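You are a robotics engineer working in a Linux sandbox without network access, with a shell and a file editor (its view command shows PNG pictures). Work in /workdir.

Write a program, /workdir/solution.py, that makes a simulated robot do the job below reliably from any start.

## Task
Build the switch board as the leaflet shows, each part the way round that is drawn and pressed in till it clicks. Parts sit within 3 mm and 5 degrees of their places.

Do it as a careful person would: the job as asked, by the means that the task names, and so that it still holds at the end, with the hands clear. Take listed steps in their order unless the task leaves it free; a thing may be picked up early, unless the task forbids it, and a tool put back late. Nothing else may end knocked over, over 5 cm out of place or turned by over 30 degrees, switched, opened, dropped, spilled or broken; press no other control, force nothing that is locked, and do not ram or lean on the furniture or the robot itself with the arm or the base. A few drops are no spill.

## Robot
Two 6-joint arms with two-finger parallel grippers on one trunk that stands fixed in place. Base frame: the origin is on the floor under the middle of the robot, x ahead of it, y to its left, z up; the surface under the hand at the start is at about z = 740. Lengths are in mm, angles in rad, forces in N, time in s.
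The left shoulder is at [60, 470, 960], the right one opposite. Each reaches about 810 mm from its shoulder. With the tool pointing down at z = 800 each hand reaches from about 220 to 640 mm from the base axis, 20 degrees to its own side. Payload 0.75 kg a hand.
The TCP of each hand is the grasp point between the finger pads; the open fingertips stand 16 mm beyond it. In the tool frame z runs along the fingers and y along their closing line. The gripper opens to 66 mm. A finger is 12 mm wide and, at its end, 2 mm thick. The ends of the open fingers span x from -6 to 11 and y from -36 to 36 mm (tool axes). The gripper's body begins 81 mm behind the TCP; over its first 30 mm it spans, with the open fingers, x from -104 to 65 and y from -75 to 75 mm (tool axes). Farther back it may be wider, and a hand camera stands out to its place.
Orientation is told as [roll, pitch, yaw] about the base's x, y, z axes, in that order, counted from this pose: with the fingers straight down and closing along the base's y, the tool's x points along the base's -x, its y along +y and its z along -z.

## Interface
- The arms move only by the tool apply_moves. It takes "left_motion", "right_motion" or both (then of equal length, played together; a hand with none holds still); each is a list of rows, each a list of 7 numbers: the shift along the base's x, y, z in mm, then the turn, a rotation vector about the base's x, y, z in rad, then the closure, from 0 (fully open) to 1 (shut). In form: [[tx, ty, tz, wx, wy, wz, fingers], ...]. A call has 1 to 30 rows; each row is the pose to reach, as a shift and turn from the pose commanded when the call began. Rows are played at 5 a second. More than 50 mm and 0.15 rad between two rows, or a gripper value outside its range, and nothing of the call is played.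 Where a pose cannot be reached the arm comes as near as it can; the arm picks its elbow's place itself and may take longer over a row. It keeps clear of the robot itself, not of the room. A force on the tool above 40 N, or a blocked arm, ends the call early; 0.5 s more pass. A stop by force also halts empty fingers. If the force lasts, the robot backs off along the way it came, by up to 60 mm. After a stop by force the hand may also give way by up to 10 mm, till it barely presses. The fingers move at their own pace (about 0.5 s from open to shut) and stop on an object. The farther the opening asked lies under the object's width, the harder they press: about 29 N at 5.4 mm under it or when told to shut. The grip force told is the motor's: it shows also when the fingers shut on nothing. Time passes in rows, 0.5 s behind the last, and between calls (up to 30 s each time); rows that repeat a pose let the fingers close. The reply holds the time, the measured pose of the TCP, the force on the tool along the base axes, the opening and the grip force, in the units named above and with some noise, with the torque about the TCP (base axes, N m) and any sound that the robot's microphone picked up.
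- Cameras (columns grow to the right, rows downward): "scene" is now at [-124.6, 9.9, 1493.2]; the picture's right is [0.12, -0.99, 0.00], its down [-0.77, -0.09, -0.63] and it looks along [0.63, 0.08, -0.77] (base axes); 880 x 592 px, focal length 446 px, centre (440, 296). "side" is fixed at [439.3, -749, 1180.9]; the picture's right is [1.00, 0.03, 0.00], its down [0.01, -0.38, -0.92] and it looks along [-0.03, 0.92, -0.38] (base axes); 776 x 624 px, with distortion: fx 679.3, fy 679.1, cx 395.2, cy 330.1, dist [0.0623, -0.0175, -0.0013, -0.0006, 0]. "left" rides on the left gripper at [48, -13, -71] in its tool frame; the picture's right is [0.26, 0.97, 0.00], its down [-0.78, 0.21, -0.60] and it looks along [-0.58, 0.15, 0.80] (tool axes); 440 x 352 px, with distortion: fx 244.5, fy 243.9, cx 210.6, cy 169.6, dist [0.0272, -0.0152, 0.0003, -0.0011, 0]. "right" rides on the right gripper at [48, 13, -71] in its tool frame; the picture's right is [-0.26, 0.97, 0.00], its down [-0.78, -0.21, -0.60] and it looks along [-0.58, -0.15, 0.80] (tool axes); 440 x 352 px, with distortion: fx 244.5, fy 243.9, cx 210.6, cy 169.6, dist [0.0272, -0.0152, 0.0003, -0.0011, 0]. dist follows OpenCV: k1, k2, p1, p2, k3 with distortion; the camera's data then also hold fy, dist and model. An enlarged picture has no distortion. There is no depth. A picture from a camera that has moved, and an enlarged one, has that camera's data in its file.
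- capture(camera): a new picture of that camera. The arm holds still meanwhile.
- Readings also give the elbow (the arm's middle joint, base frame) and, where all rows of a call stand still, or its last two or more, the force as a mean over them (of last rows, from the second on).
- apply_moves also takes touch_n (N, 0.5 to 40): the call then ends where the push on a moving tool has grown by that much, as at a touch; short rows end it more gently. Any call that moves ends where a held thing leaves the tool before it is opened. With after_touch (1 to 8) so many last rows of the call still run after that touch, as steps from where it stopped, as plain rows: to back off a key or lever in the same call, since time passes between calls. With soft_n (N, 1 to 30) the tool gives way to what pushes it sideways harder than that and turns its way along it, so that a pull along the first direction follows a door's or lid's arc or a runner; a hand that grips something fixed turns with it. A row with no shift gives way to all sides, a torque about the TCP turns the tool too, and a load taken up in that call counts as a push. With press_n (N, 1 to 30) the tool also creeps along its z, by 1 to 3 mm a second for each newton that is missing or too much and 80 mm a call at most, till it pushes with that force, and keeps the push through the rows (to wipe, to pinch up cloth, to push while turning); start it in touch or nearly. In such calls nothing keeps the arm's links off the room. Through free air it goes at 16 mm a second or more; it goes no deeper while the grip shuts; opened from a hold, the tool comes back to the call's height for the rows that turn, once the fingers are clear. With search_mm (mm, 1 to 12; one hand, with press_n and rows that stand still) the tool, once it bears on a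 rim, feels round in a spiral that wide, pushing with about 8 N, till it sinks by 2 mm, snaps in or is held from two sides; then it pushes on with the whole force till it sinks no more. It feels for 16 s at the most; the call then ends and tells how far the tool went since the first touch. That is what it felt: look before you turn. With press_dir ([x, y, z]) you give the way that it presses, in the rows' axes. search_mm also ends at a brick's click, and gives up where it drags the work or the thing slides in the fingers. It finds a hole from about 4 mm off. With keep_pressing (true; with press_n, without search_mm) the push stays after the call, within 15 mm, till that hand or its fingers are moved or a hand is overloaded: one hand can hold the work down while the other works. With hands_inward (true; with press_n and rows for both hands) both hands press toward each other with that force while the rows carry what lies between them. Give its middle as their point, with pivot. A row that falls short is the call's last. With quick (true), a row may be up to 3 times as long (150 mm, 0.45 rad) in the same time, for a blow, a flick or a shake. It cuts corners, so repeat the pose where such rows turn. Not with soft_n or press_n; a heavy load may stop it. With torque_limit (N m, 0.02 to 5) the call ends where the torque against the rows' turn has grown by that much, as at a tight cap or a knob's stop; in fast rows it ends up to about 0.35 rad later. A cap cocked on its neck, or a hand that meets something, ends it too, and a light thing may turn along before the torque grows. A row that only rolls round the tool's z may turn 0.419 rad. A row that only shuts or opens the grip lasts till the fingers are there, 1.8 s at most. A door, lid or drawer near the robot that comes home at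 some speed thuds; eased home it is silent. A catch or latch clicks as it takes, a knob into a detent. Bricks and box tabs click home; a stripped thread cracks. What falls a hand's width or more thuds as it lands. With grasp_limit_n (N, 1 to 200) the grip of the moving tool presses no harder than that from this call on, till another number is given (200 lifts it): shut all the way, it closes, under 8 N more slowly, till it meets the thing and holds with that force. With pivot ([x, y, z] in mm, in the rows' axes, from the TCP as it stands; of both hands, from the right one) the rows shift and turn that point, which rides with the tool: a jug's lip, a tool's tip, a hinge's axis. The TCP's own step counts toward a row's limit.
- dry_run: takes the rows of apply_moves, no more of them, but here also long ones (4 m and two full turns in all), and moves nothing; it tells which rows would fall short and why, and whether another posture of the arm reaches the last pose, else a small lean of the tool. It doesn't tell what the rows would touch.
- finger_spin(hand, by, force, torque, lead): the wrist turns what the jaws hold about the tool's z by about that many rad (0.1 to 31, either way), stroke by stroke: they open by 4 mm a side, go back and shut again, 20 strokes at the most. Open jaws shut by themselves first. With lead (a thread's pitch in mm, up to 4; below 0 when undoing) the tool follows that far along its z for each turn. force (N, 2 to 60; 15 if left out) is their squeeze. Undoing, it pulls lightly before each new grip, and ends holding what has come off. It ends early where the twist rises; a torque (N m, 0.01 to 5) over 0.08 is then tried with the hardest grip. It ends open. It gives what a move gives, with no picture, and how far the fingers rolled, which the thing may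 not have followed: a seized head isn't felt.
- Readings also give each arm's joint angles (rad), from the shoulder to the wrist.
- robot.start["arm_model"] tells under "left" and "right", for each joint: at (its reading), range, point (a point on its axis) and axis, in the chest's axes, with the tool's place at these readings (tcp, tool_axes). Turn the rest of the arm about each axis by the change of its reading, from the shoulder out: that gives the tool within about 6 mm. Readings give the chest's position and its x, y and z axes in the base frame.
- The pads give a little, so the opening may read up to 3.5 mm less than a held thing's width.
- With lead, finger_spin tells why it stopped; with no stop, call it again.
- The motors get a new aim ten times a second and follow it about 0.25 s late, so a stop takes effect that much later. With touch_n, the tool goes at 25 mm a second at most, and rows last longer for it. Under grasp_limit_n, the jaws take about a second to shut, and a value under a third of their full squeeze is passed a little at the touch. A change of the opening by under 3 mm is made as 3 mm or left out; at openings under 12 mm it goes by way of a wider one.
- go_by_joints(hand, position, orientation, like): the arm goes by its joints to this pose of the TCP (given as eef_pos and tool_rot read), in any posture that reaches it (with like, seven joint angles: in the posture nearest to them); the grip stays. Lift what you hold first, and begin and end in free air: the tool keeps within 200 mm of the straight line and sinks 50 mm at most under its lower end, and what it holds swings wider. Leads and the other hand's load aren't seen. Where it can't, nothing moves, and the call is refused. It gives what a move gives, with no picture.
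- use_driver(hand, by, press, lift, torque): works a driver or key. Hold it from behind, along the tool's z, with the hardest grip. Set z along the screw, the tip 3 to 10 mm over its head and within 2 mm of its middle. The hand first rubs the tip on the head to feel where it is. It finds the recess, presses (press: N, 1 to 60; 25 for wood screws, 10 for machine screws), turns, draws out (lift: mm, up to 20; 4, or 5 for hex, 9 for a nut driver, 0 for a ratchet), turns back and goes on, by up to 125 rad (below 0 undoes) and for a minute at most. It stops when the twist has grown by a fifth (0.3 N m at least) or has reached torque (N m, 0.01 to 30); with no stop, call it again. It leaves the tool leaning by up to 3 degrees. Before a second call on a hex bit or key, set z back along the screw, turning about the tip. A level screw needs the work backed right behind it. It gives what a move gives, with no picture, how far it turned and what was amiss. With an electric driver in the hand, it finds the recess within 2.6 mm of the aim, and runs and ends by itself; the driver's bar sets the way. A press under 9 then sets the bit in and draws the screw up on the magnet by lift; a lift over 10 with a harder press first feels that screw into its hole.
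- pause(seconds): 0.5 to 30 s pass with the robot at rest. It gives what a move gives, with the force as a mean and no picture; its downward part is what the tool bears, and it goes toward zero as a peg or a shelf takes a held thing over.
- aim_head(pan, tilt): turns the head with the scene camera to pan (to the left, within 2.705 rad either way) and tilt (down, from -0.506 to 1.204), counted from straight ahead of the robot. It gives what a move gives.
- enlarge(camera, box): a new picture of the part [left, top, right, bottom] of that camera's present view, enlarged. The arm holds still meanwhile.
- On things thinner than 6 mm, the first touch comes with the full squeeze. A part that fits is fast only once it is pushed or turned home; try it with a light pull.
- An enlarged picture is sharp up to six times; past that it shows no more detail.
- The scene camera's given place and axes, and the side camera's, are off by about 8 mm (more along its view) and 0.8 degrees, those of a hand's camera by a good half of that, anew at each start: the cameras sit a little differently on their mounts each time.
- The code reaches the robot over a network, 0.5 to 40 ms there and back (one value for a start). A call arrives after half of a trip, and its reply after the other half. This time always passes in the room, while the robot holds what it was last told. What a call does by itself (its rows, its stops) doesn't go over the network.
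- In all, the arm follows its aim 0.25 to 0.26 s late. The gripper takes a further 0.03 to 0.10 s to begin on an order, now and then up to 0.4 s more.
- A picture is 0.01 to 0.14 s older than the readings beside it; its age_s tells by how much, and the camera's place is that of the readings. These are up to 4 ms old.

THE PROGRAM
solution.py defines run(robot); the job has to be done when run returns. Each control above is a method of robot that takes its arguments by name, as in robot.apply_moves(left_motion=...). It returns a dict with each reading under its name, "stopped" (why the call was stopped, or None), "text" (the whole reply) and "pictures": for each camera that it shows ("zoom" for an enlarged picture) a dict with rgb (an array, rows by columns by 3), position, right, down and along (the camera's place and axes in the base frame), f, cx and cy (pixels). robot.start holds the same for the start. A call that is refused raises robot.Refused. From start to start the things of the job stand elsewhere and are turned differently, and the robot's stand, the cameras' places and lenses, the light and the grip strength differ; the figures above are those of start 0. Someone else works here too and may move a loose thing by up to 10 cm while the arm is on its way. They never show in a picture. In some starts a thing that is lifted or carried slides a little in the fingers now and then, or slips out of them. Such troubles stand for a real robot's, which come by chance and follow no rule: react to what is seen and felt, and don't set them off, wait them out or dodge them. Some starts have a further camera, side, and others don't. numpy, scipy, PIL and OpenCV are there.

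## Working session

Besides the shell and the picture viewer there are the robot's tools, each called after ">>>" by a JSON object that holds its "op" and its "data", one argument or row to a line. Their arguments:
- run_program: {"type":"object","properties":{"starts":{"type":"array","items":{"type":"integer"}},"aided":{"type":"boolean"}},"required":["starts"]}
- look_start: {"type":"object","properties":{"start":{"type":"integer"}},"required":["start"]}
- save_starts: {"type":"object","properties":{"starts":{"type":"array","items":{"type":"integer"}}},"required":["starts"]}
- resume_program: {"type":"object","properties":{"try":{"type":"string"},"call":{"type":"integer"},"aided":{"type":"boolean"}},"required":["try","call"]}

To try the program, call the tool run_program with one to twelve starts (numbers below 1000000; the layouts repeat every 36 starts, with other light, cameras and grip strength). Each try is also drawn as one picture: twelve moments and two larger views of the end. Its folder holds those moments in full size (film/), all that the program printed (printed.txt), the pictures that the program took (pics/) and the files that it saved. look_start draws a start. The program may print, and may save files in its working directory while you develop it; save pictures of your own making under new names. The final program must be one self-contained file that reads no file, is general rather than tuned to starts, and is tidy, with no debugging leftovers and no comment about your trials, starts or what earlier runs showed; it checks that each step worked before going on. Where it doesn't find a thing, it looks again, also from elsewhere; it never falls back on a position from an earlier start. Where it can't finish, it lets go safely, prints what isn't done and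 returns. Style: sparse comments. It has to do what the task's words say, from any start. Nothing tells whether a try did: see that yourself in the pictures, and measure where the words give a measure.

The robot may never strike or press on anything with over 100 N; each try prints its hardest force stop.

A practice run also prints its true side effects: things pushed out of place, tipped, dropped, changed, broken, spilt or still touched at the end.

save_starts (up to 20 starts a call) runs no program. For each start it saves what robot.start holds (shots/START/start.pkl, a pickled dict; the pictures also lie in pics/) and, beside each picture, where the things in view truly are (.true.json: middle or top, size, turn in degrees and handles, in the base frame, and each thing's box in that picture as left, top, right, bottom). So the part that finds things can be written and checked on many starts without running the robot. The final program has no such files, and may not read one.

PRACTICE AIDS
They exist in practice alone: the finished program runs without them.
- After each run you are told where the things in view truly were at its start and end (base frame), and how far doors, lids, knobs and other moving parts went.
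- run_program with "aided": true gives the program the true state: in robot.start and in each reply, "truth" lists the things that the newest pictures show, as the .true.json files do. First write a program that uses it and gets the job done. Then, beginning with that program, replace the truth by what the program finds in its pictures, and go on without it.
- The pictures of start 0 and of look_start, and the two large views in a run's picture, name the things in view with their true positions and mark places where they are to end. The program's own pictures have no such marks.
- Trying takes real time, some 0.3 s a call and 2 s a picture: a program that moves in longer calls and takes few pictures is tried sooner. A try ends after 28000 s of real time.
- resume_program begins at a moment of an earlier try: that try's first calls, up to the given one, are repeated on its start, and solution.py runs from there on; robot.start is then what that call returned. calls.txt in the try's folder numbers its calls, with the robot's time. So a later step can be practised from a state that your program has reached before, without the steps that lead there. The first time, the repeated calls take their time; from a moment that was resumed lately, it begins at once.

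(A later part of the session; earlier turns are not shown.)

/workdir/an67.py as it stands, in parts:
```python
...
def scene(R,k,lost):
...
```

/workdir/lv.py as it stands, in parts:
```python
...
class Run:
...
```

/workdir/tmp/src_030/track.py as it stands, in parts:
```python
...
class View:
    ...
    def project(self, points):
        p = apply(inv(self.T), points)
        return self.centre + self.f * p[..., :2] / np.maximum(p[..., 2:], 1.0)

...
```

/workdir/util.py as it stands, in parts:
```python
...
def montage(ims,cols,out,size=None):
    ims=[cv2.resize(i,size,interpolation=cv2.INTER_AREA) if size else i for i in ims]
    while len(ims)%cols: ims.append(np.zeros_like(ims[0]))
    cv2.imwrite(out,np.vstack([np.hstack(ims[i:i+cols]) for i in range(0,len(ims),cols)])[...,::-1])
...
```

```bash
cd /workdir; ls runs/030_start78 runs/030_start78/film; ls runs/030_start78/pics | wc -l; cat lv.py; cat an67.py; grep -n "" runs/030_start78/calls.txt | sed -n '1,3p' | cut -c1-200
```

```text
runs/030_start78:
calls.txt
film
film.png
log.pkl
pics
printed.txt
solution.py

runs/030_start78/film:
00_0s.png
01_109s.png
02_228s.png
03_355s.png
04_638s.png
05_864s.png
06_1135s.png
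07_1361s.png
08_1616s.png
09_1835s.png
10_1982s.png
11_2091s.png
1210
from bundle import *
from job import *
import glob,time
np.set_printoptions(precision=1)
class Run:
    def __init__(s,name):
        s.L=pickle.load(open(f'runs/{name}/log.pkl','rb')); files=sorted(glob.glob(f'runs/{name}/pics/*_zoom.png'),key=lambda f:int(f.split('/')[-1].split('_')[0]))
        s.looks=[e for e in s.L if 'pic' in e]
        if len(files)!=len(s.looks): print('pics',len(files),'looks',len(s.looks))
        for k,(e,f) in enumerate(zip(s.looks,files)): e['file']=f
        for k,e in enumerate(s.looks): e['k']=k
        for e in s.L:
            if 'pic' in e: last=e; e['notes']={}
            elif 'note' in e: last['notes'][e['note']]=e
    def view(s,k):
        e=s.looks[k]; p=e['pic']
        v=View(dict(p,rgb=cv2.imdecode(p['rgb'],1)) if isinstance(p,dict) else load(e['file']))
        if 'T' in e: v.T=e['T']; mask(v,fingers(e['tool'],e['opening']),2)
        return v
    def fix(s,k):
        """view in the axes that its notes use"""
        e=s.looks[k]; v=s.view(k); tool=e.get('after',e['tool']); v.T=tool@inv(e['tool'])@v.T; return v,tool
    def overlay(s,k,scale=2,crop=None):
        e=s.looks[k]; v,tool=s.fix(k); n=e['notes']; F=fingers(tool,e['opening']); im=None; held=[]
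        for key in ('held','refit'):
            if key in n: held=[(SHAPES[n[key]['kind']],n[key]['T'])]; world=[(SHAPES[a],T) for a,T,f in n[key]['things'] if T is not n[key]['prior']]; im=draw(v,held,F+world,scale)
        if 'board' in n: b=n['board']; im=draw(v,placed(b['T']@inv(b['prior']),[(SHAPES[a],T) for a,T,f in b['things'] if f]),F+held,scale,(0,255,255),im)
        if im is None: im=cv2.resize(v.rgb.astype(np.uint8),None,fx=scale,fy=scale)
        im=cv2.resize(im,(int(440*scale),int(352*scale))); cv2.putText(im,str(k),(5,25),0,.8,(255,255,0),2); return im
    def find(s,kind,note='board'): return [e['k'] for e in s.looks if note in e['notes'] and any(n.get('kind')==kind for n in e['notes'].values())]
from lv import *
def scene(R,k,lost):
    e=R.looks[k]; n=e['notes'].get('world') or e['notes']['around']; m=8 if 'world' in e['notes'] else 4
    tiles=[load(R.looks[j]['file']) for j in range(k-m+1,k+1)]
    v=Overview(tiles,n['correction'] if m==8 else n['tool']@n['mount']@inv(View(tiles[0]).told))
    w=World()
    for a,T,f in n['things']:
        if f or a!=lost:
            w.things.append(Thing(a,T))
            if f: w.fitted.append(w.things[-1])
    return v,w,n
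if __name__=='__main__':
  R=Run('024_start55'); ims=[]
  for k in (136,148):
    v,w,n=scene(R,k,'knob'); S=solids_of(w.things); sh=SHAPES['knob']
    T=w.things[0].T@STEPS[17].place@pose((24,-4,0)); th=v.examine('knob',T,(4,4,4,.15,.15,.15),S); print('true fit',round(th.quality,2),deg(twist(inv(T)@th.T)),round(v.colour_match(sh,th.T,S),2))
    c=np.int32(v.project(th.middle)/4); un=v.unexplained(S); print('unexplained',un[c[1],c[0]],un[c[1]-3:c[1]+4,c[0]-3:c[0]+4].mean())
    where=np.zeros_like(un); where[c[1]-6:c[1]+7,c[0]-6:c[0]+7]=1
    for G in v.guesses(sh,stances(sh,SIDES_UP,12,np.pi),where,3):
        S2=w.resting(v,sh,G); f=best_of(v.identify(['knob'],S2,(4,4,4,.15,.15,.15),S)); print(' guess',deg(twist(G)),deg(twist(S2))[:3],round(f.quality,2))
    a=np.uint8(v.small); b=a.copy(); b[un&v.covered(S,0)]=(255,0,0)
    ims+=[cv2.resize(x[c[1]-60:c[1]+60,c[0]-60:c[0]+60],None,fx=2.5,fy=2.5) for x in (a,b)]
  montage(ims,4,'tmp/m.png')
1:1 4.4 s apply_moves
2:2 8.3 s apply_moves
3:3 9.6 s aim_head
```

```bash
cd /workdir; cat src/survey.py
```

```text
from arm import *


# ---------------------------------------------------------------- the bench seen from the head

FAR_LEFT, EXTENT = np.array([900.0, 840.0]), np.array([720.0, 1680.0])
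FINE, COARSE = 0.6, 4
GLOSSY = [PAINTS.index(paint) for paint in ('red', 'brass', 'grey', 'steel')]


def fine(coarse_pixels):
    return (coarse_pixels + 0.5) * COARSE - 0.5


def grow(image, radius):
    disc_kernel = cv2.getStructuringElement(cv2.MORPH_ELLIPSE, (2 * radius + 1,) * 2)
    return cv2.dilate(np.uint8(image) if image.dtype == bool else image, disc_kernel)


def tone(rgb):
    """Log brightness and two colour axes."""
    level = rgb.mean(-1) + 25
    return np.stack([np.log(level), (rgb[..., 0] - rgb[..., 2]) / level / 1.41,
                     (2 * rgb[..., 1] - rgb[..., 0] - rgb[..., 2]) / level / 2.45], -1)


def likeness(seen, expected, shade=0.3, tint=0.045):
    spread = tint + 0.3 * np.maximum(norm(expected[..., 1:]) - 0.12, 0)
    miss = seen - expected
    return np.exp(-0.5 * ((miss[..., 0] / shade) ** 2 + (norm(miss[..., 1:]) / spread) ** 2) ** 2 / 4)


def stitch(tiles):
    """Joins pictures from one place into that of a camera that looks straight down."""
    eye = np.array(tiles[0]['position'])
    size = (EXTENT[::-1] / FINE).round().astype(int)
    cy, cx = (FAR_LEFT - eye[:2]) / FINE
    picture = dict(f=(eye[2] - BENCH_Z) / FINE, cx=cx, cy=cy, right=-Y, down=-X, along=-Z, position=eye)
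    total = np.zeros((4, size[1], size[0]), np.float32)
    for tile in map(View, tiles):
        corners = np.array([(0, 0), (1, 0), (1, 1), (0, 1)]) * tile.size
        rays = tile.rays(corners)
        there = np.array([cx, cy]) - 0.5 + picture['f'] * rays[:, 1::-1] / rays[:, 2:]
        warp = cv2.getPerspectiveTransform(np.float32(corners), np.float32(there))
        weight = np.outer(*(np.clip(np.minimum(np.arange(n), np.arange(n)[::-1]), 0, 30) for n in tile.size[::-1]))
        for layer, values in zip(total, [*cv2.split(tile.rgb), 1]):
            layer += cv2.warpPerspective(np.float32(values * weight), warp, size)
    total[:3] /= np.maximum(total[3], 1e-3)
    return dict(picture, rgb=np.dstack([np.uint8(layer + 0.5) for layer in total[:3]]))


class Overview(View):
    """The whole bench in one picture."""

    def __init__(self, tiles, correction):
        super().__init__(stitch(tiles), blur=0.3)
        self.T = correction @ self.told
        small = cv2.resize(self.rgb, None, fx=1 / COARSE, fy=1 / COARSE, interpolation=cv2.INTER_AREA)
        seen = tone(small)
        middle = small[len(small) // 3:, small.shape[1] // 4:-small.shape[1] // 4].reshape(-1, 3)
        middle = middle[middle.any(1)]
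        green = tone(middle)[:, 2]
        usual = local = np.median(middle[green >= np.percentile(green, 70)], axis=0)
        for shade in (0.5, 0.3, 0.3, 0.25):
            weight = likeness(seen, tone(np.minimum(local, 255)), shade) ** 2
            level = small[..., 0] / usual[0] * weight
            level, weight = (cv2.GaussianBlur(image, (0, 0), 20) + 0.002 for image in (level, weight))
            local = usual * (level / weight)[..., None]
        self.bare = likeness(seen, tone(np.minimum(local, 255)), 0.6) > 0.4
        wide = cv2.morphologyEx(np.uint8(self.bare), cv2.MORPH_OPEN, np.ones((9, 9)))
        if not wide.any():
            raise Setback('the bench is not in sight')
        self.bench = cv2.fillConvexPoly(wide, cv2.convexHull(cv2.findNonZero(wide)), 1) > 0
        for _ in range(3):
            weight = (self.bench * likeness(seen, tone(np.minimum(local, 255)), 0.25) ** 2)[..., None]
            blurred = cv2.GaussianBlur(np.dstack([small * weight, weight]), (0, 0), 16)
            local = (blurred[..., :3] + 0.002 * usual) / (blurred[..., 3:] + 0.002)
        self.bare = self.bench & (likeness(seen, tone(local), 0.6) > 0.4)
        self.light = local / COLOURS[0]
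        self.like = np.array([self.resembles(seen, k, COLOURS[k] * self.light, (0.65, 1)) for k in range(len(PAINTS))])
        self.small = small

    @staticmethod
    def resembles(seen, paint, lit, shades=(1,)):
        """Likeness to a paint, which may be in shade or in glare."""
        glare = np.where(np.isin(paint, GLOSSY), 0.8, 0.15)[..., None]
        variants = [lit * shade for shade in shades] + [lit + share * glare * (245 - lit) for share in (0.5, 1)]
        trust = [1] * len(shades) + [0.8, 0.6]
        tones = (tone(np.float32(np.minimum(variant, 250))) for variant in variants)
        return np.max([weight * likeness(seen, expected, tint=0.06) for weight, expected in zip(trust, tones)], 0)

    def ground(self, pixels, z):
        rays = self.rays(np.atleast_2d(pixels))
        return self.T[:3, 3] + rays * ((z - self.T[2, 3]) / rays[:, 2:])

    def standing(self, shape, stance, pixel):
        """A stance shifted over the bench so that its middle shows at a pixel."""
        middle = apply(stance, shape.middle)
        return pose(self.ground(pixel, middle[2])[0] - middle) @ stance

    def covered(self, things, margin):
        """The coarse pixels that these things cover."""
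        cover = np.zeros(self.bare.shape, np.uint8)
        for shape, T in things:
            for solid in shape.solids:
                outline = cv2.convexHull(np.int32(16 * ((self.project(apply(T, solid)) + 0.5) / COARSE - 0.5)))
                cv2.fillConvexPoly(cover, outline, 1, shift=4)
        return grow(cover, margin) > 0

    def unexplained(self, things):
        """The coarse pixels that do not show these things."""
        v, u = np.nonzero(self.covered(things, 1))
        paint = cast(things, self.T[:3, 3], self.rays(fine(np.c_[u, v])))[1]
        explained = np.float32(self.covered([(s, T) for s, T in things if s.radius < 60 and T[2, 3] < BATTEN_Z], 1))
        in_shadow = (paint == PAINTS.index('wood')) & (self.small[v, u].mean(1) < 60)
        explained[v, u] += (paint == 0) | (self.like[paint, v, u] > 0.2) | in_shadow
        return cv2.blur(np.minimum(explained, 1), (5, 5)) < 0.6

    def guesses(self, shape, stances, where, count):
        """The poses, among the stances shifted over the marked pixels, whose colours match best."""
        step = max(1, int(shape.radius / 40))
        spots = np.argwhere(where[::step, ::step])[:, ::-1] * step
        cells = (spots // (40 + 40 * step)) @ (1, 100)
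        line = np.arange(-1.3 * shape.radius, 1.3 * shape.radius, max(2.4, shape.radius / 14)) / (FINE * COARSE)
        offsets = np.stack(np.meshgrid(line, line), -1).reshape(-1, 2).round().astype(int)
        best, choice = np.zeros(len(spots)), np.zeros(len(spots), int)
        for cell in np.unique(cells):
            members = np.flatnonzero(cells == cell)
            centre = spots[members].mean(0)
            rays = self.rays(fine(centre + offsets))
            index = np.clip(offsets[:, None] + spots[members], 0, self.size // COARSE - 1) @ (1, where.shape[1])
            scores = []
            for stance in stances:
                T = self.standing(shape, stance, fine(centre))
                paint = cast([(shape, T)], self.T[:3, 3], rays)[1]
                used = grow((paint > 0).reshape(len(line), -1), 1).ravel() > 0
                share = np.float32(np.unique(paint[used])[:, None] == paint[used])
                area = share.sum(1)
                match = share @ self.like.take(paint[used, None] * where.size + index[used]) / area[:, None]
                scores.append(np.exp(np.average(np.log(match + 0.1), 0, area / np.sqrt(area + 30))))
            best[members], choice[members] = np.max(scores, 0), np.argmax(scores, 0)
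        while count and len(best) and best.max() > 0.25:
            k, count = best.argmax(), count - 1
            yield self.standing(shape, stances[choice[k]], fine(spots[k]))
            best[norm(spots - spots[k]) * FINE * COARSE < 0.6 * shape.radius] = 0

    def colour_match(self, shape, T, others):
        """How well each paint of a thing shows where it should, from 0 to 1."""
        corners = self.project(apply(T, shape.corners))
        step = max(2, int(shape.radius / 30))
        u, v = np.meshgrid(*(np.arange(int(a), int(b), step) for a, b in zip(corners.min(0), corners.max(0))))
        pixels = np.c_[u.ravel(), v.ravel()]
        pixels = pixels[self.shows(pixels)]
        _, paint, normal, owner = cast([(shape, T)] + others, self.T[:3, 3], self.rays(pixels))
        (u, v), paint, normal = pixels[owner == 0].T, paint[owner == 0], normal[owner == 0]
        lit = shaded(paint, normal) * self.light[v // COARSE, u // COARSE]
        weight = np.bincount(paint)[paint] ** -0.7
        return weight @ self.resembles(tone(self.rgb[v, u]), paint, lit) / (weight.sum() + 1e-9)

    def examine(self, kind, T, sigma, others, start=None):
        """The part as it best fits near a pose, with the quality of that fit."""
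        thing = Thing(kind, T)
        reaches, spacing = ((20, 12, 6, 3, 2), 8) if thing.large else ((8, 4, 2), 3)
        fit = Fit([self], [(thing.shape, np.eye(4))], T, sigma, others, start, reaches, spacing)
        thing.T = fit.T
        thing.quality = fit.score * self.colour_match(thing.shape, fit.T, others) * min(1, fit.count / 50)
        if kind in TELLTALES and thing.quality > 0.1:
            thing.quality *= 0.87 + 0.2 * telltale_score(self, kind, fit.T, others)
        if not thing.large and tilt_of(fit.T) < 0.12 and abs(fit.T[2, 3] - BENCH_Z) < 6:
            top = self.project(apply(fit.T, thing.shape.high[2] * Z))
            thing.T = flat(*self.ground(top, BENCH_Z + thing.shape.high[2])[0, :2], BENCH_Z, yaw_of(fit.T))
        return thing

    def identify(self, kinds, T, sigma, others):
        """Examines a rough pose of the first kind, then the look-alikes of what is found there."""
        thing = self.examine(kinds[0], T, sigma, others)
        if thing.quality < 0.4 and not thing.large:
            pivot = pose(apply(T, thing.shape.middle))
            starts = [pivot @ flat(0, 0, 0, a) @ inv(pivot) @ T for a in (-0.6, -0.3, 0.3, 0.6)]
            thing = best_of([thing] + [self.examine(kinds[0], T, sigma, others, start) for start in starts])
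            thing = self.examine(kinds[0], T, sigma, others, thing.T)
        if thing.quality < 0.14:
            return [thing]
        return [self.examine(kind, T @ turn, sigma, others, thing.T @ turn)
                for kind in kinds for turn in look_alikes(kind)]

    def detect(self, kinds, stances, sigma, where, others, settle):
        """Finds as many parts of each kind as the list names."""
        streams = {kind: self.guesses(SHAPES[kind], stances[kind], where, 30) for kind in dict.fromkeys(kinds)}
        sites, chosen = [], []

        def site_at(point, quality):
            return next((s for s in sites if best_of(s).quality > quality and best_of(s).distance(point) < 4), None)

        for patience, (kind, stream) in itertools.product(range(5), streams.items()):
            lacking = kinds.count(kind) - sum(t.kind == kind and t.quality > 0.3 - 0.03 * patience for t in chosen)
            family = [kind] + [other for other in streams if other != kind and akin(kind, other)]
            fresh = (T for T in stream if not site_at(apply(T, SHAPES[kind].middle), 0.42))
            for T in itertools.islice(fresh, lacking and lacking + 2):
                found = self.identify(family, settle(SHAPES[kind], T), sigma, others)
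                if best_of(found).quality > 0.14:
                    site = site_at(best_of(found).middle, 0)
                    site.extend(found) if site else sites.append(found)
            options = [[best_of([t for t in site if t.kind == k] + [Thing(k, None)]) for site in sites] for k in kinds]
            pairs = linear_sum_assignment([[t.quality ** 2 for t in row] for row in options], maximize=True)
            chosen = [options[i][k] for i, k in zip(*pairs) if options[i][k].quality > 0.14]
        return chosen


class StrayEdges:
    """The edges on and in the box that the known things do not account for, by direction and at half size."""

    def __init__(self, view, things):
        corners = view.project(apply(things[0][1], things[0][0].corners))
        self.view, self.origin = view, corners.min(0) - 60
        grid = np.dstack(np.meshgrid(*(np.arange(a, b, 2) for a, b in zip(self.origin, corners.max(0) + 60))))
        u, v = (view.sample(grid + step) - view.sample(grid - step) for step in ((1.5, 0), (0, 1.5)))
        slope = cv2.GaussianBlur(np.dstack([(u * u - v * v).sum(2), (2 * u * v).sum(2)]), (0, 0), 0.7)
        strength = norm(slope) / (norm(slope) + (8 + 0.1 * view.sample(grid).mean(2)) ** 2)
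        known = np.zeros((12, *strength.shape), np.uint8)
        known[self.cells(Outline(view, things, spacing=2), self.origin, strength.shape)] = 1
        self.layers = np.zeros(known.shape, np.float32)
        for k, angle in enumerate(np.arange(12) * np.pi / 6):
            along = (0.5 + 0.5 * unit(slope) @ (np.cos(angle), np.sin(angle))) ** 10
            stray = strength * along * (1 - 0.75 * grow(known[[k - 1, k, k - 11]].max(0), 2))
            self.layers[k] = cv2.GaussianBlur(grow(np.float32(stray), 1), (0, 0), 0.8)

    @staticmethod
    def cells(outline, origin, size):
        u, v = np.clip((outline.pixels - origin) / 2 + 0.5, 0, np.subtract(size[::-1], 1)).astype(int).T
        return (np.arctan2(*outline.across.T[::-1]) * 12 / np.pi).round().astype(int) % 12, v, u

    def support(self, thing, others):
        """The share of a thing's outline that runs along stray edges."""
        outline = Outline(self.view, solids_of([thing]), others, 3)
        return self.layers[self.cells(outline, self.origin, self.layers.shape[1:])].sum() / (len(outline.pixels) + 20)

    def guesses(self, shape, stances, centre, count):
        """The poses, among the stances (12 turns for each side up) shifted over the box, whose edges match best."""
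        (height, width), half, scores = self.layers.shape[1:], 28, []
        for T in stances:
            outline = Outline(self.view, [(shape, pose(centre - apply(T, shape.middle)) @ T)], spacing=5)
            cells = self.cells(outline, self.view.project(centre) - 2 * half, (2 * half,) * 2)
            score = np.zeros((height - 2 * half, width - 2 * half), np.float32)
            for k, v, u in zip(*cells):
                score += self.layers[k, v:v + score.shape[0], u:u + score.shape[1]]
            scores.append(score / (len(outline.pixels) + 10))
        scores = np.array(scores)
        for _ in range(count if scores.max() > 0.2 else 0):
            k, v, u = np.unravel_index(scores.argmax(), scores.shape)
            yield self.view.standing(shape, stances[k], self.origin + 2 * np.add((u, v), half))
            near = scores[:, max(v - 5, 0):v + 6, max(u - 5, 0):u + 6]
            near *= 0.9
            near[k // 12 * 12:][:12] = 0


def best_of(things):
    return max(things, key=lambda thing: thing.quality)
```

```bash
cd /workdir; export OMP_NUM_THREADS=1 OPENBLAS_NUM_THREADS=1; cat > an77.py <<'E'
from an67 import *
R=Run('030_start78')
ks=[e['k'] for e in R.looks if 'world' in e['notes'] or 'around' in e['notes']]
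print([(k,'w' if 'world' in R.looks[k]['notes'] else 'a') for k in ks][:30])
ims=[]
sel=[ks[0]]+[k for k in ks if 'world' in R.looks[k]['notes']][1:2]+[k for k in ks if 'around' in R.looks[k]['notes']][5:10]
for k in sel:
    v,w,n=scene(R,k,'outlet')
    c=np.int32(v.project(np.array([600,397,750.])))
    im=np.uint8(v.rgb)[max(c[1]-220,0):c[1]+220,max(c[0]-220,0):c[0]+220]
    ims.append(cv2.resize(im,(400,400)))
montage(ims,4,'tmp/m.png')
E
python3 an77.py
```

```text
[(7, 'w'), (32, 'a'), (36, 'a'), (40, 'a'), (44, 'a'), (48, 'a'), (71, 'w'), (79, 'w'), (87, 'w'), (97, 'a'), (101, 'a'), (105, 'a'), (109, 'a'), (113, 'a'), (117, 'a'), (121, 'a'), (125, 'a'), (129, 'a'), (133, 'a'), (141, 'w'), (149, 'w'), (157, 'w'), (167, 'a'), (171, 'a'), (175, 'a'), (179, 'a'), (183, 'a'), (187, 'a'), (191, 'a'), (195, 'a')]
```

View /workdir/tmp/m.png

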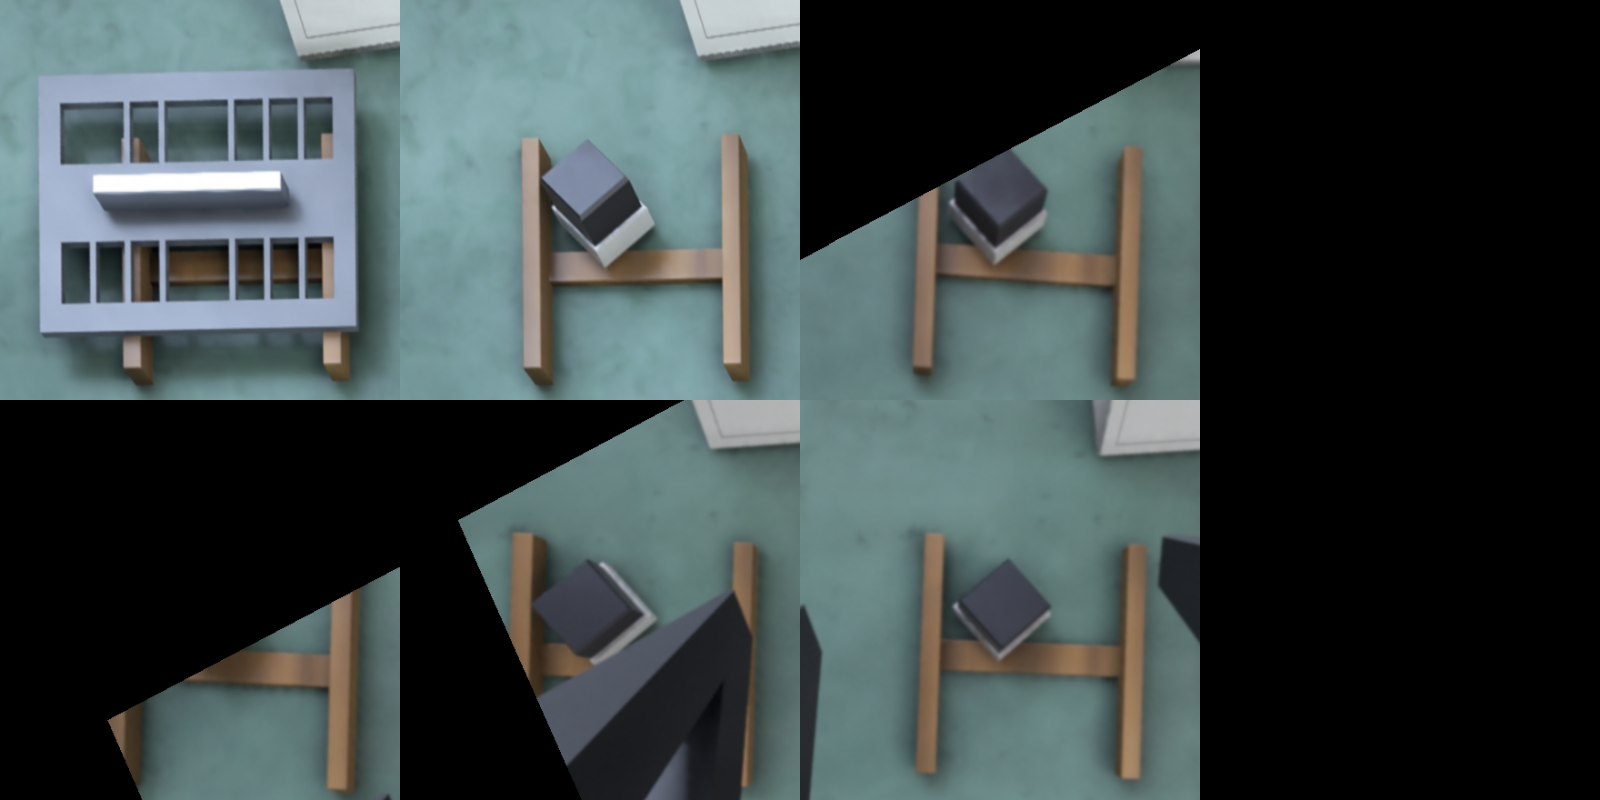

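```bash
cd /workdir; cut -c1-200 runs/030_start76/printed.txt | grep -v '^ *$' | awk '/STEP fuse base/{p=1} p' | grep -v '^locate\|  sink' | head -190
```

```text
STEP fuse base [ 45.  -56.2]
CARRY fuse base right cost 1.23 w 22 tilt 40 tip 0 [ 0.  0. 24.] spare 41,31 FINAL t 1677.5
 fit fuse base 0.75 [-0.6 -0.1  0.1  0.3  0.  -0.3]
 at grip [-0.4 -0.6  1.6  0.1 -0.2 -0. ]
 opening 20.5 of 21.8
  held 0.64 [ 1.3 -0.1  0.1 -0.6  0.2  0.2] open 20.5
  board 0.6 481 [ 0.2  0.5  0.2  0.1 -0.3  0.4]
  held 0.68 [ 1.4 -0.1 -0.1 -0.6  0.3  0.2] open 20.5
  there (0, 0) [-0.3 -0.5 12.4 -0.6  0.9 -0.1] low 12.9 True
  let go 10.0
 press right tilt 44 spare 34
 fit fuse base 0.37 [ 0.3 -0.1  0.8  0.7 -0.2  0.1]
  push 4 [-0.3 -0.1  1.2  0.4  0.  -0.1] [21.3  9.8  0.6]
  push 8 [-0.3 -0.5  0.9  0.   0.2 -0.2] [-11.4  -5.1   9.5]
  push 12 [-0.3 -0.5  0.6  0.   0.3 -0.1] [-5.7 -3.4 14.2]
  push 15 [-0.2 -0.5  0.5  0.   0.5 -0.1] [-11.8  -5.7  15.8]
    heard: snap
  push 18 [ 0.2 -0.4 -0.5 -0.   0.5  0.1] [-8.3 -5.2 20.4]
STEP neon [ 45.  -78.8]
CARRY neon right cost 0.64 w 22 tilt 30 tip 0 [ 0.  0. 24.] spare 55,25 FINAL t 1743.0
 fit neon 0.71 [ 0.6  0.1  0.3  1.2 -0.3 -1.7]
 at grip [ 0.2  0.3  0.  -0.2 -0.   0.5]
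 opening 20.5 of 21.8
  held 0.52 [ 0.9  0.1  0.2 -1.3 -0.1 -0.2] open 20.5
  board 0.54 466 [0.1 0.3 0.  0.1 0.  0.5]
  push 2.5 [-0.8 -0.4  5.1]
  push 4.5 [-0.8 -1.1  2.5]
  push 0 [-0.7 -1.2  2.1]
  held 0.42 [ 1.   0.1  0.2 -0.5  0.  -0.2] open 20.5
  there (0, 0) [-0.5 -1.8 10.6 -1.   0.6 -0.8] low 8.4 False
  let go 10.0
 press right tilt 30 spare 41
 fit neon 0.74 [ 0.1 -0.  -0.7  0.8 -0.3  0.3]
  push 4 [-1.6 -1.4  0.2 -0.1  0.5  0.2] [11.5  9.2 -1.8]
  push 8 [-2.  -1.5 -1.1 -0.6  0.7  0.2] [-15.4 -11.1   9.2]
    heard: snap
  push 12 [-1.9 -1.4 -2.3 -0.7  0.7  0.2] [-12.9 -10.6  15.5]
STEP aerial outlet [-45.  -56.2]
CARRY aerial outlet right cost 0.24 w 44 tilt 30 tip 0 [ 0.  0. 24.] spare 119,61 FINAL t 1807.3
 fit aerial outlet 0.68 [ 0.6 -0.5 -0.3 -0.7 -0.1  0.3]
 at grip [-0.9  0.4 -0.4  0.  -0.1 -0. ]
 opening 43.2 of 44.4
  held 0.63 [ 1.1 -0.1 -0.7 -0.   0.3 -0.1] open 43.2
  board 0.64 695 [ 0.8 -0.6 -0.1 -0.1  0.1  0.4]
  push 2.5 [-0.5 -0.9  5.1]
  held 0.59 [ 1.  -0.1 -0.4  0.1  0.1 -0. ] open 43.2
  there (0, 0) [-0.4  0.3  7.6  0.4  0.2 -0.6] low 7.4 True
  let go 10.0
 press right tilt 30 spare 71
 fit aerial outlet 0.65 [ 0.5 -0.6 -1.  -0.3 -0.2  0.3]
  push 4 [ 2.2 -1.5  1.2  0.  -0.3  0. ] [7.4 6.5 0.8]
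  push 8 [ 1.6 -1.8  0.9 -0.4 -0.2 -0.3] [ -7.5 -11.8  10.9]
    heard: snap
  push 12 [ 2.2 -1.7 -0.4 -0.3 -0.3 -0.2] [ 6.2  6.  16.3]
STEP bell push [-45.   33.8]
CARRY bell push right cost 0.46 w 44 tilt 48 tip 0 [ 0.  0. 25.] spare 94,35 FINAL t 1876.6
 fit bell push 0.76 [ 0.6  1.1 -0.1  0.6 -0.2 -0.8]
 at grip [ 0.1 -0.2 -0.5 -0.2  0.8 -0.2]
 opening 43.2 of 44.4
  held 0.63 [ 1.7 -0.1  0.3 -0.4  2.4  0. ] open 43.2
  board 0.58 529 [-0.   0.6 -0.2  0.1 -0.2  0.2]
  push 2.5 [-0.6 -0.2  8.1]
  push 4.5 [-1.1 -2.1  3. ]
  held 0.66 [-0. -0. -0. -0.  0. -0.] open 43.2
  there (0, 0) [ 1.5  1.5  7.1  1.2 -0.6 -0.6] low 7.4 True
  let go 10.0
 press right tilt 40 spare 62
 fit bell push 0.74 [ 0.6  1.2 -1.   0.4  0.2  0.2]
  push 4 [ 0.8 -0.2 -0.2 -0.   0.4  0.1] [11.9 15.1  0.1]
  push 8 [ 0.  -0.7 -0.9 -0.3  0.1 -0.1] [6.  8.  8.5]
  push 12 [-0.1 -0.9 -1.1 -0.5  0.2 -0. ] [-5.4 -7.9 14. ]
  push 15 [ 0.  -1.1 -1.2 -0.9  0.2 -0.3] [ 0.7 -0.5 16.2]
    heard: snap
  push 18 [-0.  -1.9 -1.9 -1.1  0.7 -0.7] [-2.9 -2.  17.3]
STEP fuse carrier [ 45.  -56.2]
CARRY fuse carrier left cost 1.44 w 14 tilt -15 tip 0 [ 0.  0. 12.] spare 57,64 stage [396.  14.] t 1961.0
 fit fuse carrier 0.74 [ 1.2 -0.4 -1.6  0.3 -0.1 -0.8]
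 at grip [ 0.9  0.2  0.8 -0.  -0.5  0.2]
 opening 12.7 of 14.0
  held 0.33 [ 0.7 -0.2 -0.2  0.1  0.   0. ] open 12.7
 set down [-1.4  1.   0.5 -0.3 -0.3 -0.2]
  let go 10.0
CARRY fuse carrier right cost 0.32 w 14 tilt 40 tip 0 [ 0.  0. 14.] spare 62,32 FINAL t 2010.7
 fit fuse carrier 0.57 [ 0.  -0.7 -0.1 -0.  -0.   0.7]
 at grip [ 0.5 -0.1  0.3 -0.6  0.1 -0.2]
 opening 12.7 of 14.0
  held 0.57 [ 0.4 -0.2  0.2 -0.1  0.  -0.2] open 12.7
  board 0.63 607 [ 0.1 -0.3  0.   0.1 -0.2  0.5]
  held 0.37 [ 0.2 -0.  -0.1 -0.1  0.1 -0.2] open 12.7
  there (0, 0) [ 0.  -0.1  1.7 -0.   0.2 -0.3] low 1.5 True
  let go 10.0
 press right tilt 40 spare 51
 fit fuse carrier 0.75 [-0.2 -0.5 -0.4 -0.2 -0.1  0.1]
  push 4 [-0.  -0.   1.7  0.2  0.3 -0. ] [20.7 11.8  0.4]
  push 8 [-0.3 -0.   1.4  0.   0.3 -0.1] [-5.4 -4.9  8.9]
  push 12 [-0.6  0.   1.4  0.   0.4  0.2] [-9.6 -5.1 12.8]
  push 15 [-0.6 -0.2  1.3 -0.1  0.8  0.3] [ 0.3  0.  16. ]
  push 18 [-1.  -0.6  1.2 -0.2  0.9  0.4] [-1.4  0.2 17.4]
  push 21 [-1.6 -1.1  0.7 -0.3  1.2  0.7] [-8.1 -3.9 20.3]
    heard: snap, pop
  push 24 [-2.3 -1.7 -0.3 -0.4  1.5  0.6] [-8.7 -4.8 23.1]
  push 27 [-2.3 -1.8 -0.4 -0.5  1.6  0.5] [ 0.  -1.1 28.1]
  push 30 [-2.4 -1.8 -0.3 -0.4  1.7  0.6] [-8.1 -4.6 27.8]
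 press right tilt 40 spare 50
 fit fuse carrier 0.8 [-0.4  0.1 -1.1  0.1  0.2 -0.4]
  push 4 [-0.6 -0.   0.3 -0.2  0.2  0.1] [17.3 15.9 -0.2]
  push 8 [-0.5 -0.1  0.  -0.4  0.2  0. ] [-12.8 -10.2   9.9]
  push 12 [-0.5 -0.1 -0.  -0.4  0.2  0. ] [-3.   0.6 12.6]
  push 15 [-0.5 -0.3 -0.1 -0.2  0.3 -0.3] [ 1.4  2.1 15.7]
  push 18 [-1.  -0.7 -0.2 -0.5  0.5 -0.2] [-1.4 -0.1 17.5]
  push 21 [-1.3 -1.1 -0.2 -0.8  0.7 -0.4] [-2.5  1.2 22.7]
  push 24 [-1.6 -1.2 -0.3 -1.   0.7 -0.5] [ 5.4  6.6 22.8]
  push 27 [-1.6 -1.4 -0.4 -1.2  0.7 -0.3] [-3.1 -0.6 24.5]
  push 30 [-2.8 -2.4 -0.7 -1.5  1.2 -0.6] [-8.5 -6.1 26.8]
 press right tilt 40 spare 53
 fit fuse carrier 0.77 [ 0.3  0.1 -1.4  0.1  0.1 -0.1]
  push 4 [ 0.9  0.9  0.8 -0.1 -0.2  0.1] [16.4 15.1  1.3]
  push 8 [-0.1  0.2  0.9 -0.2  0.2  0.1] [0.7 0.3 2.3]
  push 12 [ 0.1  0.1  0.5 -0.3  0.1 -0.2] [-10.6  -8.9  16.1]
  push 15 [ 0.  -0.1  0.5 -0.4  0.2 -0.3] [-9.3 -5.7 16.9]
  push 18 [-0.  -0.2  0.5 -0.7  0.5 -0.4] [-1.8 -0.4 20.1]
  push 21 [-0.1 -0.2  0.4 -0.9  0.4 -0.5] [-9.3 -7.  21. ]
  push 24 [-0.7 -0.8  0.3 -1.3  0.8 -0.5] [ 8.1 10.4 24.5]
  push 27 [-0.5 -0.9  0.2 -1.2  0.6 -0.7] [16.1 17.5 29. ]
  push 30 [-0.7 -1.   0.2 -1.5  0.5 -0.6] [11.  10.4 27.2]
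[] [ 0.7  0.9  1.1 -0.5  0.6 -2.3] press
STOP stopped in row 2 (right hand): the force on the tool passed its limit at 40 N (the readings are from after the stop); the commanded pose is now the measured one
SETBACK the fuse carrier does not click
  found []
survey: missing [] box [546. -17.]
 press right tilt 40 spare 47
 fit fuse carrier 0.69 [ 1.2  0.1 -1.2 -0.1  0.5 -0. ]
  push 4 [ 0.1  1.   0.   0.2  0.3 -0.3] [19.9 11.4  0.9]
  push 8 [-0.2  0.8 -0.2  0.1  0.2 -0.2] [ 9.2  5.4 11.7]
  push 12 [-0.2  0.8 -0.3 -0.2  0.4  0.1] [-7.6 -3.4 12.1]
  push 15 [-0.3  0.8 -0.5 -0.3  0.5  0.3] [-2.8 -1.2 15.8]
  push 18 [-0.3  0.6 -0.5 -0.1  0.6  0.3] [ 0.4  1.1 18.7]
  push 21 [-1.1  0.4 -0.5 -0.3  0.9  0.5] [-6.1 -2.1 19.1]
  push 24 [-1.1  0.4 -0.6 -0.3  0.8  0.6] [ 7.5  4.7 22.1]
  push 27 [-1.4  0.2 -0.6 -0.3  1.1  0.4] [ 5.6  4.3 23.9]
  push 30 [-1.5  0.2 -0.7 -0.3  1.2  0.4] [11.6  7.6 25.5]
 press right tilt 55 spare 53
 fit fuse carrier 0.83 [-0.5  0.2 -1.3 -0.3  0.1 -0.1]
  push 4 [ 1.1  1.4  1.  -0.2 -0.3  0.2] [13.3 14.3 -1. ]
  push 8 [0.9 1.1 0.9 0.3 0.  0.2] [12.  14.   2.7]
  push 12 [ 1.3  1.1  0.6 -0.  -0.1  0.2] [-13.  -12.3  17.8]
  push 15 [ 1.5  1.2  0.6 -0.1  0.   0.2] [-13.1 -12.5  19.8]
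  push 18 [ 1.7  1.3  0.6 -0.3  0.1  0.2] [-12.6 -12.6  22.2]
  push 21 [ 1.7  1.3  0.3 -0.4 -0.   0.2] [-5.8 -4.  23.9]
  push 24 [ 1.9  1.4  0.3 -0.5 -0.1  0.3] [-3.1 -0.5 25.5]
  push 27 [ 1.9  1.3  0.3 -0.2 -0.1  0.1] [ 2.8  6.1 28.6]
  push 30 [ 1.8  1.2  0.2 -0.3 -0.1  0.1] [-1.4 -0.8 31.4]
 press right tilt 55 spare 50
 fit fuse carrier 0.57 [-0.1 -0.2 -1.5 -0.   0.   0. ]
  push 4 [ 1.4  0.4  0.7  0.3 -0.  -0.3] [17.3  8.8 -0.1]
  push 8 [ 1.2  0.1  0.8  0.  -0.  -0.1] [-7.6 -2.3  4. ]
  push 12 [ 2.8  0.6  0.4 -0.1  0.  -0.2] [-12.   -5.4  14.5]
  push 15 [ 2.9  0.8  0.2  0.1  0.2 -0.4] [-1.2 -0.4 17.9]
  push 18 [ 2.8  0.8  0.1  0.1  0.1 -0.3] [-0.6 -1.2 20.3]
  push 21 [ 2.8  0.8  0.1 -0.   0.2 -0.3] [-13.7  -6.8  23.7]
  push 24 [ 3.   1.1  0.  -0.1 -0.  -0.3] [-5.  -3.1 25.6]
  push 27 [ 3.2  1.2  0.1 -0.   0.1 -0.5] [-16.1  -8.4  30.2]
  push 30 [ 3.5  1.2 -0.2 -0.3  0.2 -0.3] [-12.4  -7.2  32.7]
SETBACK the fuse carrier does not click
STEP knob [-45.   0.]
  found []
survey: missing [] box [546. -17.]
CARRY knob right cost 0.14 w 30 tilt 30 tip 0 [1. 0. 6.] spare 247,60 FINAL t 2278.8
 fit knob 0.68 [ 0.   0.3  0.2  0.1 -0.3  4.8]
 way round [0.83, 0.35]
 at grip [ 1.6  0.9  0.5  0.  -0.6 -0.2]
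 opening 28.3 of 29.5
  held 0.7 [ 1.1 -0.1 -0.9 -0.2  0.1  0.1] open 28.3
  board 0.62 943 [ 0.2  0.4 -0.  -0.  -0.2  0. ]
  held 0.58 [ 0.9 -0.1 -0.8 -0.2  0.   0.1] open 28.3
  there (0, 0) [-0.1 -0.2  1.6  0.3 -0.3  0.4] low 1.5 True
  let go 10.0
 press right tilt 30 spare 57
 fit knob 0.61 [-0.3  0.2 -0.4 -0.   0.5  0. ]
  push 4 [-2.9 -3.2  7.1 -0.8  0.5 -0. ] [11.2 10.6 -3.6]
  push 8 [-3.4 -3.7  0.7 -0.9  0.8 -0. ] [ 1.1  1.3 10.5]
  push 12 [-3.3 -3.5 -0.  -0.7  0.7 -0.2] [ 0.5  3.  19.4]
    heard: snap
  push 15 [-3.9 -4.2 -1.  -1.2  0.8 -0.1] [-10.6 -11.2  17.8]
 press right tilt 55 spare 53
 fit fuse carrier 0.43 [ 0.1  1.  -2.1  0.  -0.1 -0.1]
  push 4 [ 0.7  0.3 -0.   0.1 -0.2 -0. ] [-11.2 -12.6   8.8]
  push 8 [ 0.9  0.3 -0.3 -0.1 -0.2 -0. ] [-10.7 -10.4  13.2]
  push 12 [ 0.9  0.5 -0.4 -0.2  0.  -0.1] [-12.9 -12.8  17.7]
  push 15 [ 1.2  0.8 -0.5 -0.1 -0.1 -0. ] [-11.8 -11.5  20.4]
```

```bash
cd /workdir; cat src/parts.py; sed -n 1,80p src/arm.py
```

```text
from track import *


# ---------------------------------------------------------------- the kit
# Axes of every part as it sits in the board: x to the back, y to the left, z up.

def ring(paint, length, width, hole_length, hole_width, z0, z1, x=0.0, y=0.0):
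    ends = [block(paint, (length - hole_length) / 2, width, z0, z1, x + s * (length + hole_length) / 4, y)
            for s in (-1, 1)]
    sides = [block(paint, length, (width - hole_width) / 2, z0, z1, x, y + s * (width + hole_width) / 4)
             for s in (-1, 1)]
    return ends + sides


def body(width):
    return block('black', 39.2, width, 1, 17.7)


def module(paint, slots=1):
    return [block(paint, 44.45, PITCH * slots - 0.7, 17.45, 28.45, rounding=0.75), body(PITCH * slots - 4.3)]


def rocker(paint):
    profile = ((0, 27), (0, 29.4), (19.95, 32), (20.55, 27))
    halves = [np.array([(s * x, y, z) for x, z in profile for y in (-9, 9)]) for s in (-1, 1)]
    return module(paint) + [Solid(paint, half) for half in halves]


def link(paint):
    screws = [disc('grey', 5, 21, 22.8, 0, 8.5 * k) for k in range(-2, 3)]
    return [block(paint, 14, 50, -0.2, 14.9, rounding=1.2), block('brass', 8.8, 43.8, 14.9, 21, rounding=0.3)] + screws


def regulator():
    dots = [disc('mark', 2.4, 27, 28.6, 18.5 * np.cos(a), 18.5 * np.sin(a), sides=6) for a in np.arange(8) * np.pi / 4]
    return module('white', 2) + dots + [disc('grey', 6, 28, 34.5), disc('grey', 6, 34.5, 38.5, top=2.6)]


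def grid_frame():
    solids = ring('steel', 166, 204, 129.8, 176.2, -4, 0)
    solids += [block('steel', 50.2, 204, -4, 0), block('grey', 11.4, 119.5, 0, 11.7)]
    for x, ribs in ((ROW, (2, 1, -1, -2, -3)), (-ROW, (3, 2, 1, -1, -2, -3))):
        solids += [block('steel', 41, 3.8, -4, 0, x, k * PITCH) for k in ribs]
    return solids


def back_box():
    solids = ring('wood', 166, 204, 152.3, 190.3, 9.6, 51.7)
    solids += [block('wood', 166, 204, 5, 9.6), block('pine', 194, 232, 0, 5)]
    for paint, y in (('blue', 45), ('green', -45)):
        solids += ring(paint, 21.3, 57.4, 15, 51, 9.6, 16.4, 0, y)
    for sx, sy in itertools.product((-1, 1), repeat=2):
        solids += [block('pine', 44, 13, 5, 21, sx * 74.5, sy * 109), block('pine', 13, 44, 5, 21, sx * 90, sy * 93.5)]
    return solids


ROW, PITCH = 45.0, 22.5
PIN_HOLES = [disc('mark', 8.5, 27, 28.6, 11.1)] + [disc('mark', 6.2, 27, 28.6, -8.9, y) for y in (-9.5, 9.5)]
BORE = disc('mark', 7, -0.1, 1)
SHAPES = {
    'box': Shape(*back_box()),
    'frame': Shape(*grid_frame()),
    'cover': Shape(*ring('beige', 174, 212, 136.1, 181.4, -7, 0), *ring('beige', 43.9, 190, 13.9, 121.7, -7, 0)),
    'neutral link': Shape(*link('blue')),
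    'earth link': Shape(*link('green')),
    'outlet': Shape(*module('white', 2), *PIN_HOLES),
    'regulator': Shape(*regulator()),
    'switch': Shape(*rocker('white')),
    'bell push': Shape(*rocker('beige'), disc('blue', 12, 28, 31.5)),
    'neon': Shape(*module('white'), block('red', 27.9, 13.8, 27, 29.9, rounding=0.4)),
    'aerial outlet': Shape(*module('grey'), disc('brass', 9.55, 28, 32.9), disc('mark', 6, 32, 33.7)),
    'fuse base': Shape(*ring('slate', 44.45, 21.8, 26.4, 10.4, 17.45, 28.5), body(18.2)),
    'fuse carrier': Shape(block('orange', 32, 14, 7.35, 19.3, rounding=1.5), block('grey', 25.9, 9.8, 0.7, 8)),
    'knob': Shape(disc('knob', 30, 0, 14, sides=24, top=29.3), BORE),
}
TELLTALES = {
    'outlet': SHAPES['outlet'].tracing(*PIN_HOLES),
    'regulator': SHAPES['regulator'].tracing(body(40.7)),
    'knob': SHAPES['knob'].tracing(BORE),
    'frame': SHAPES['frame'].tracing(block('steel', 41, 3.8, -4, 0, -ROW, -3 * PITCH)),
}
FAMILIES = [{'outlet', 'regulator'}, {'switch', 'neon', 'aerial outlet', 'bell push'}]


class Thing:
    def __init__(self, kind, T):
        self.kind, self.shape, self.T = kind, SHAPES[kind], T
        self.large, self.quality, self.handled = self.shape.radius > 60, 0.0, False

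    @property
    def middle(self):
        return apply(self.T, self.shape.middle)

    @property
    def upright(self):
        """Whether it stands on the bench the way up that it sits in the board."""
        return tilt_of(self.T) < 0.1 and self.T[2, 3] < (BATTEN_Z + 10 if self.large else BENCH_Z + 3)

    def distance(self, point):
        return self.shape.distance(apply(inv(self.T), [point]))[0]


def solids_of(things, but=()):
    return [(thing.shape, thing.T) for thing in things if thing not in but]


def akin(kind, other):
    return kind == other or any({kind, other} <= family for family in FAMILIES)


def look_alikes(kind):
    """Turns of a part that only small details tell apart."""
    if kind == 'knob':
        return [pose(), pose(SHAPES[kind].high[2] * Z, np.pi * X)]
    quarters = {'outlet': (0, 1, 2, 3), 'regulator': (0, 1), 'frame': (0, 2)}.get(kind, (0,))
    return [flat(0, 0, 0, k * np.pi / 2) for k in quarters]


def telltale_score(view, kind, T, others):
    """How well the details show that tell a part's way round; middling where they are hidden."""
    marks = [(TELLTALES[kind], np.eye(4))]
    fit = Fit([view], marks, T, np.repeat([0.02, 0.0002], 3), others, reaches=(3,), spacing=2)
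    return fit.score if fit.count else 0.3


def symmetries(kind):
    count = {'outlet': 1, 'frame': 1, 'knob': 24}.get(kind, 2)
    return [flat(0, 0, 0, k * 2 * np.pi / count) for k in range(count)]


class Step:
    """A place in the board. Entry and release are the heights over it at which the part engages and is let go."""

    def __init__(self, stage, kind, x, y, z, entry, release):
        self.stage, self.kind, self.place, self.entry, self.release = stage, kind, flat(x, y, z), entry, release
        self.thing, self.has_clicked = None, False
        self.tries, self.setbacks, self.failed_grips, self.presses = 0, 0, (), ()


FRAME_Z = 55.7


def slot(stage, kind, row, column):
    return Step(stage, kind, row * ROW, column * PITCH, FRAME_Z - 17.4, 17.4, 12)


BACK, FRONT = 1, -1
STEPS = [
    Step(2, 'neutral link', 0, 45, 9.6, 6.8, 2), Step(2, 'earth link', 0, -45, 9.6, 6.8, 2),
    Step(3, 'frame', 0, 0, FRAME_Z, 7, 2),
    slot(4, 'outlet', BACK, 0), slot(4, 'outlet', BACK, 3), slot(4, 'regulator', FRONT, 0),
    slot(5, 'switch', BACK, 1.5), slot(5, 'switch', BACK, -1.5), slot(5, 'switch', FRONT, 2.5),
    slot(5, 'switch', FRONT, 3.5), slot(5, 'switch', FRONT, -1.5), slot(5, 'switch', FRONT, -3.5),
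    slot(6, 'fuse base', BACK, -2.5), slot(6, 'neon', BACK, -3.5),
    slot(6, 'aerial outlet', FRONT, -2.5), slot(6, 'bell push', FRONT, 1.5),
    Step(7, 'fuse carrier', ROW, -2.5 * PITCH, FRAME_Z + 3.7, 7.3, 3), Step(7, 'knob', -ROW, 0, FRAME_Z + 11.2, 8, 3),
    Step(8, 'cover', 0, 0, FRAME_Z + 7, 11.7, 12),
]


# ---------------------------------------------------------------- the gripper

TIP, CAMERA = np.array([3.4, 0.0, 16.2]), np.array([48.0, 0.0, -71.0])


def finger(side, length, opening=0.0):
    corners = [TIP + (x, side * (opening / 2 + y), -d) for d in (0, length)
               for x in (5.05 + 0.199 * d, -5.05 - 0.35 * d) for y in (0.098 * d, 1.42 + 0.454 * d)]
    return Solid('black', np.array(corners))


FINGERS = {side: Shape(finger(side, 70)) for side in (-1, 1)}


def fingers(tool, opening):
    return [(shape, tool @ pose(side * opening / 2 * Y)) for side, shape in FINGERS.items()]


def finger_points(opening):
    depths = np.r_[0:24:3, 24:70:7]
    return np.array([TIP + (x, side * (opening / 2 + y), -d) for side in (-1, 1) for d in depths
                     for x in (5.05 + 0.199 * d, 0, -5.05 - 0.35 * d) for y in (0.098 * d, 1.42 + 0.454 * d)])


def lattice(low, high):
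    return np.array(list(itertools.product(*(np.linspace(a, b, int((b - a) / 17) + 2) for a, b in zip(low, high)))))


HAND_POINTS = np.vstack([lattice(low, high) for low, high in (
    ((-27, -75, -100), (15, 75, -83)), ((30, -21, -80), (54, 21, -66)), ((50, -21, -92), (65, 21, -79)),
    ((-105, -26, -110), (-60, 26, -94)), ((-117, -26, -130), (-102, 26, -114)), ((-30, -33, -230), (30, 33, -180)))])


def hand(tip, heading, tilt):
    """Tool pose with the fingertips at a point, pointing down but for a tilt toward the heading."""
    return flat(*tip, heading) @ pose(turn=(np.pi - tilt) * Y) @ pose(-TIP)
from kin import *


# ---------------------------------------------------------------- one arm

DOWN = pose(turn=np.pi * Y)
JOINT_STIFFNESS = np.array([43, 265, 227, 78, 37, 10.4]) * 1000.0
JOINT_SAG = np.array([23.3, 6.07, 2.58, 12.5, 26.2, 96]) / 1e6
JOINT_SLACK = np.array([2.5, 11, 5, 2.2, 4, 2.5]) / 1000
HAND_WEIGHT, ELBOW_WEIGHT = 5.8, 3.3
SHIFTS = np.mgrid[-5:5.1:0.25, -5:5.1:0.25, -9:1.1:0.25].reshape(3, -1).T
LEANS = np.mgrid[-19:20, -7:8, :1].reshape(3, -1).T / 70
LEANING = np.array([pose(turn=turn) for turn in LEANS])
FIRST_DOUBT = np.diag(np.repeat([0.035, 0.035, 12, 0.015, 1, 0.008], 3) ** 2)


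class Setback(Exception):
    """A step did not work out and has to be tried afresh."""


class Listener:
    """Passes calls on to the robot, and counts the parts that were heard to click in and not to pop out again."""

    def __init__(self, robot):
        self.robot, self.start, self.clicks, self.time = robot, robot.start, 0, 0.0

    def call(self, control, **arguments):
        try:
            reply = getattr(self.robot, control)(**arguments)
        except self.robot.Refused as refusal:
            raise Setback(f'{control} was refused: {refusal}')
        for line in reply['text'].splitlines():
            if line.startswith('heard'):
                self.clicks += line.count('snap') - line.count('pop')
                print('   ', line)  # DEV
        self.time = reply.get('time_s', self.time)
        CLOCK[0] = self.time  # DEV
        return reply

    def enlarge(self, camera, box):
        return self.call('enlarge', camera=camera, box=box.tolist())['pictures']['zoom']


def gap(goal, T, point=(0, 0, 0)):
    """Shift of a point and turn, both along the base axes, that take T to goal."""
    return np.r_[apply(goal, point) - apply(T, point), rotvec(goal @ inv(T))]


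def between(A, B, share):
    T = pose(turn=share * rotvec(B @ inv(A))) @ A
    T[:3, 3] = A[:3, 3] + share * (B - A)[:3, 3]
    return T


class Arm:
    """Moves one arm in true poses: learns its calibration errors and takes up the slack in its joints."""

    def __init__(self, robot, side):
        self.robot, self.side = robot, side
        self.parked, self.suspect = False, True
        self.unlearn()
        self.read(robot.start)
        self.anchor()
        self.closure = 1 - min(self.opening, 66) / 66
        self.camera = View(robot.start['pictures'][side])
        self.told_mount = inv(forward(side, self.q)) @ self.camera.told
        self.mount, self.mount_score = self.told_mount, 0.3

    def read(self, reply):
        self.q = np.delete(reply[self.side + '_joint angles'], 2)
        T = pose(reply[self.side + '_eef_pos'], Rotation.from_euler('xyz', reply[self.side + '_tool_rot']).as_rotvec())
        self.sharpen(T @ DOWN)
        self.opening = reply[self.side + '_opening']
        self.force = np.array(reply[self.side + '_contact_force'])

    def sharpen(self, T):
        """Refines the rounded joint readings with a reading of the tool's pose."""
        scale = np.repeat([0.15, 0.0007], 3)
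        A = np.vstack([jacobian(self.side, self.q) / scale[:, None], np.eye(6) / 0.0015])
        miss = np.r_[gap(T, forward(self.side, self.q)) / scale, np.zeros(6)]
```

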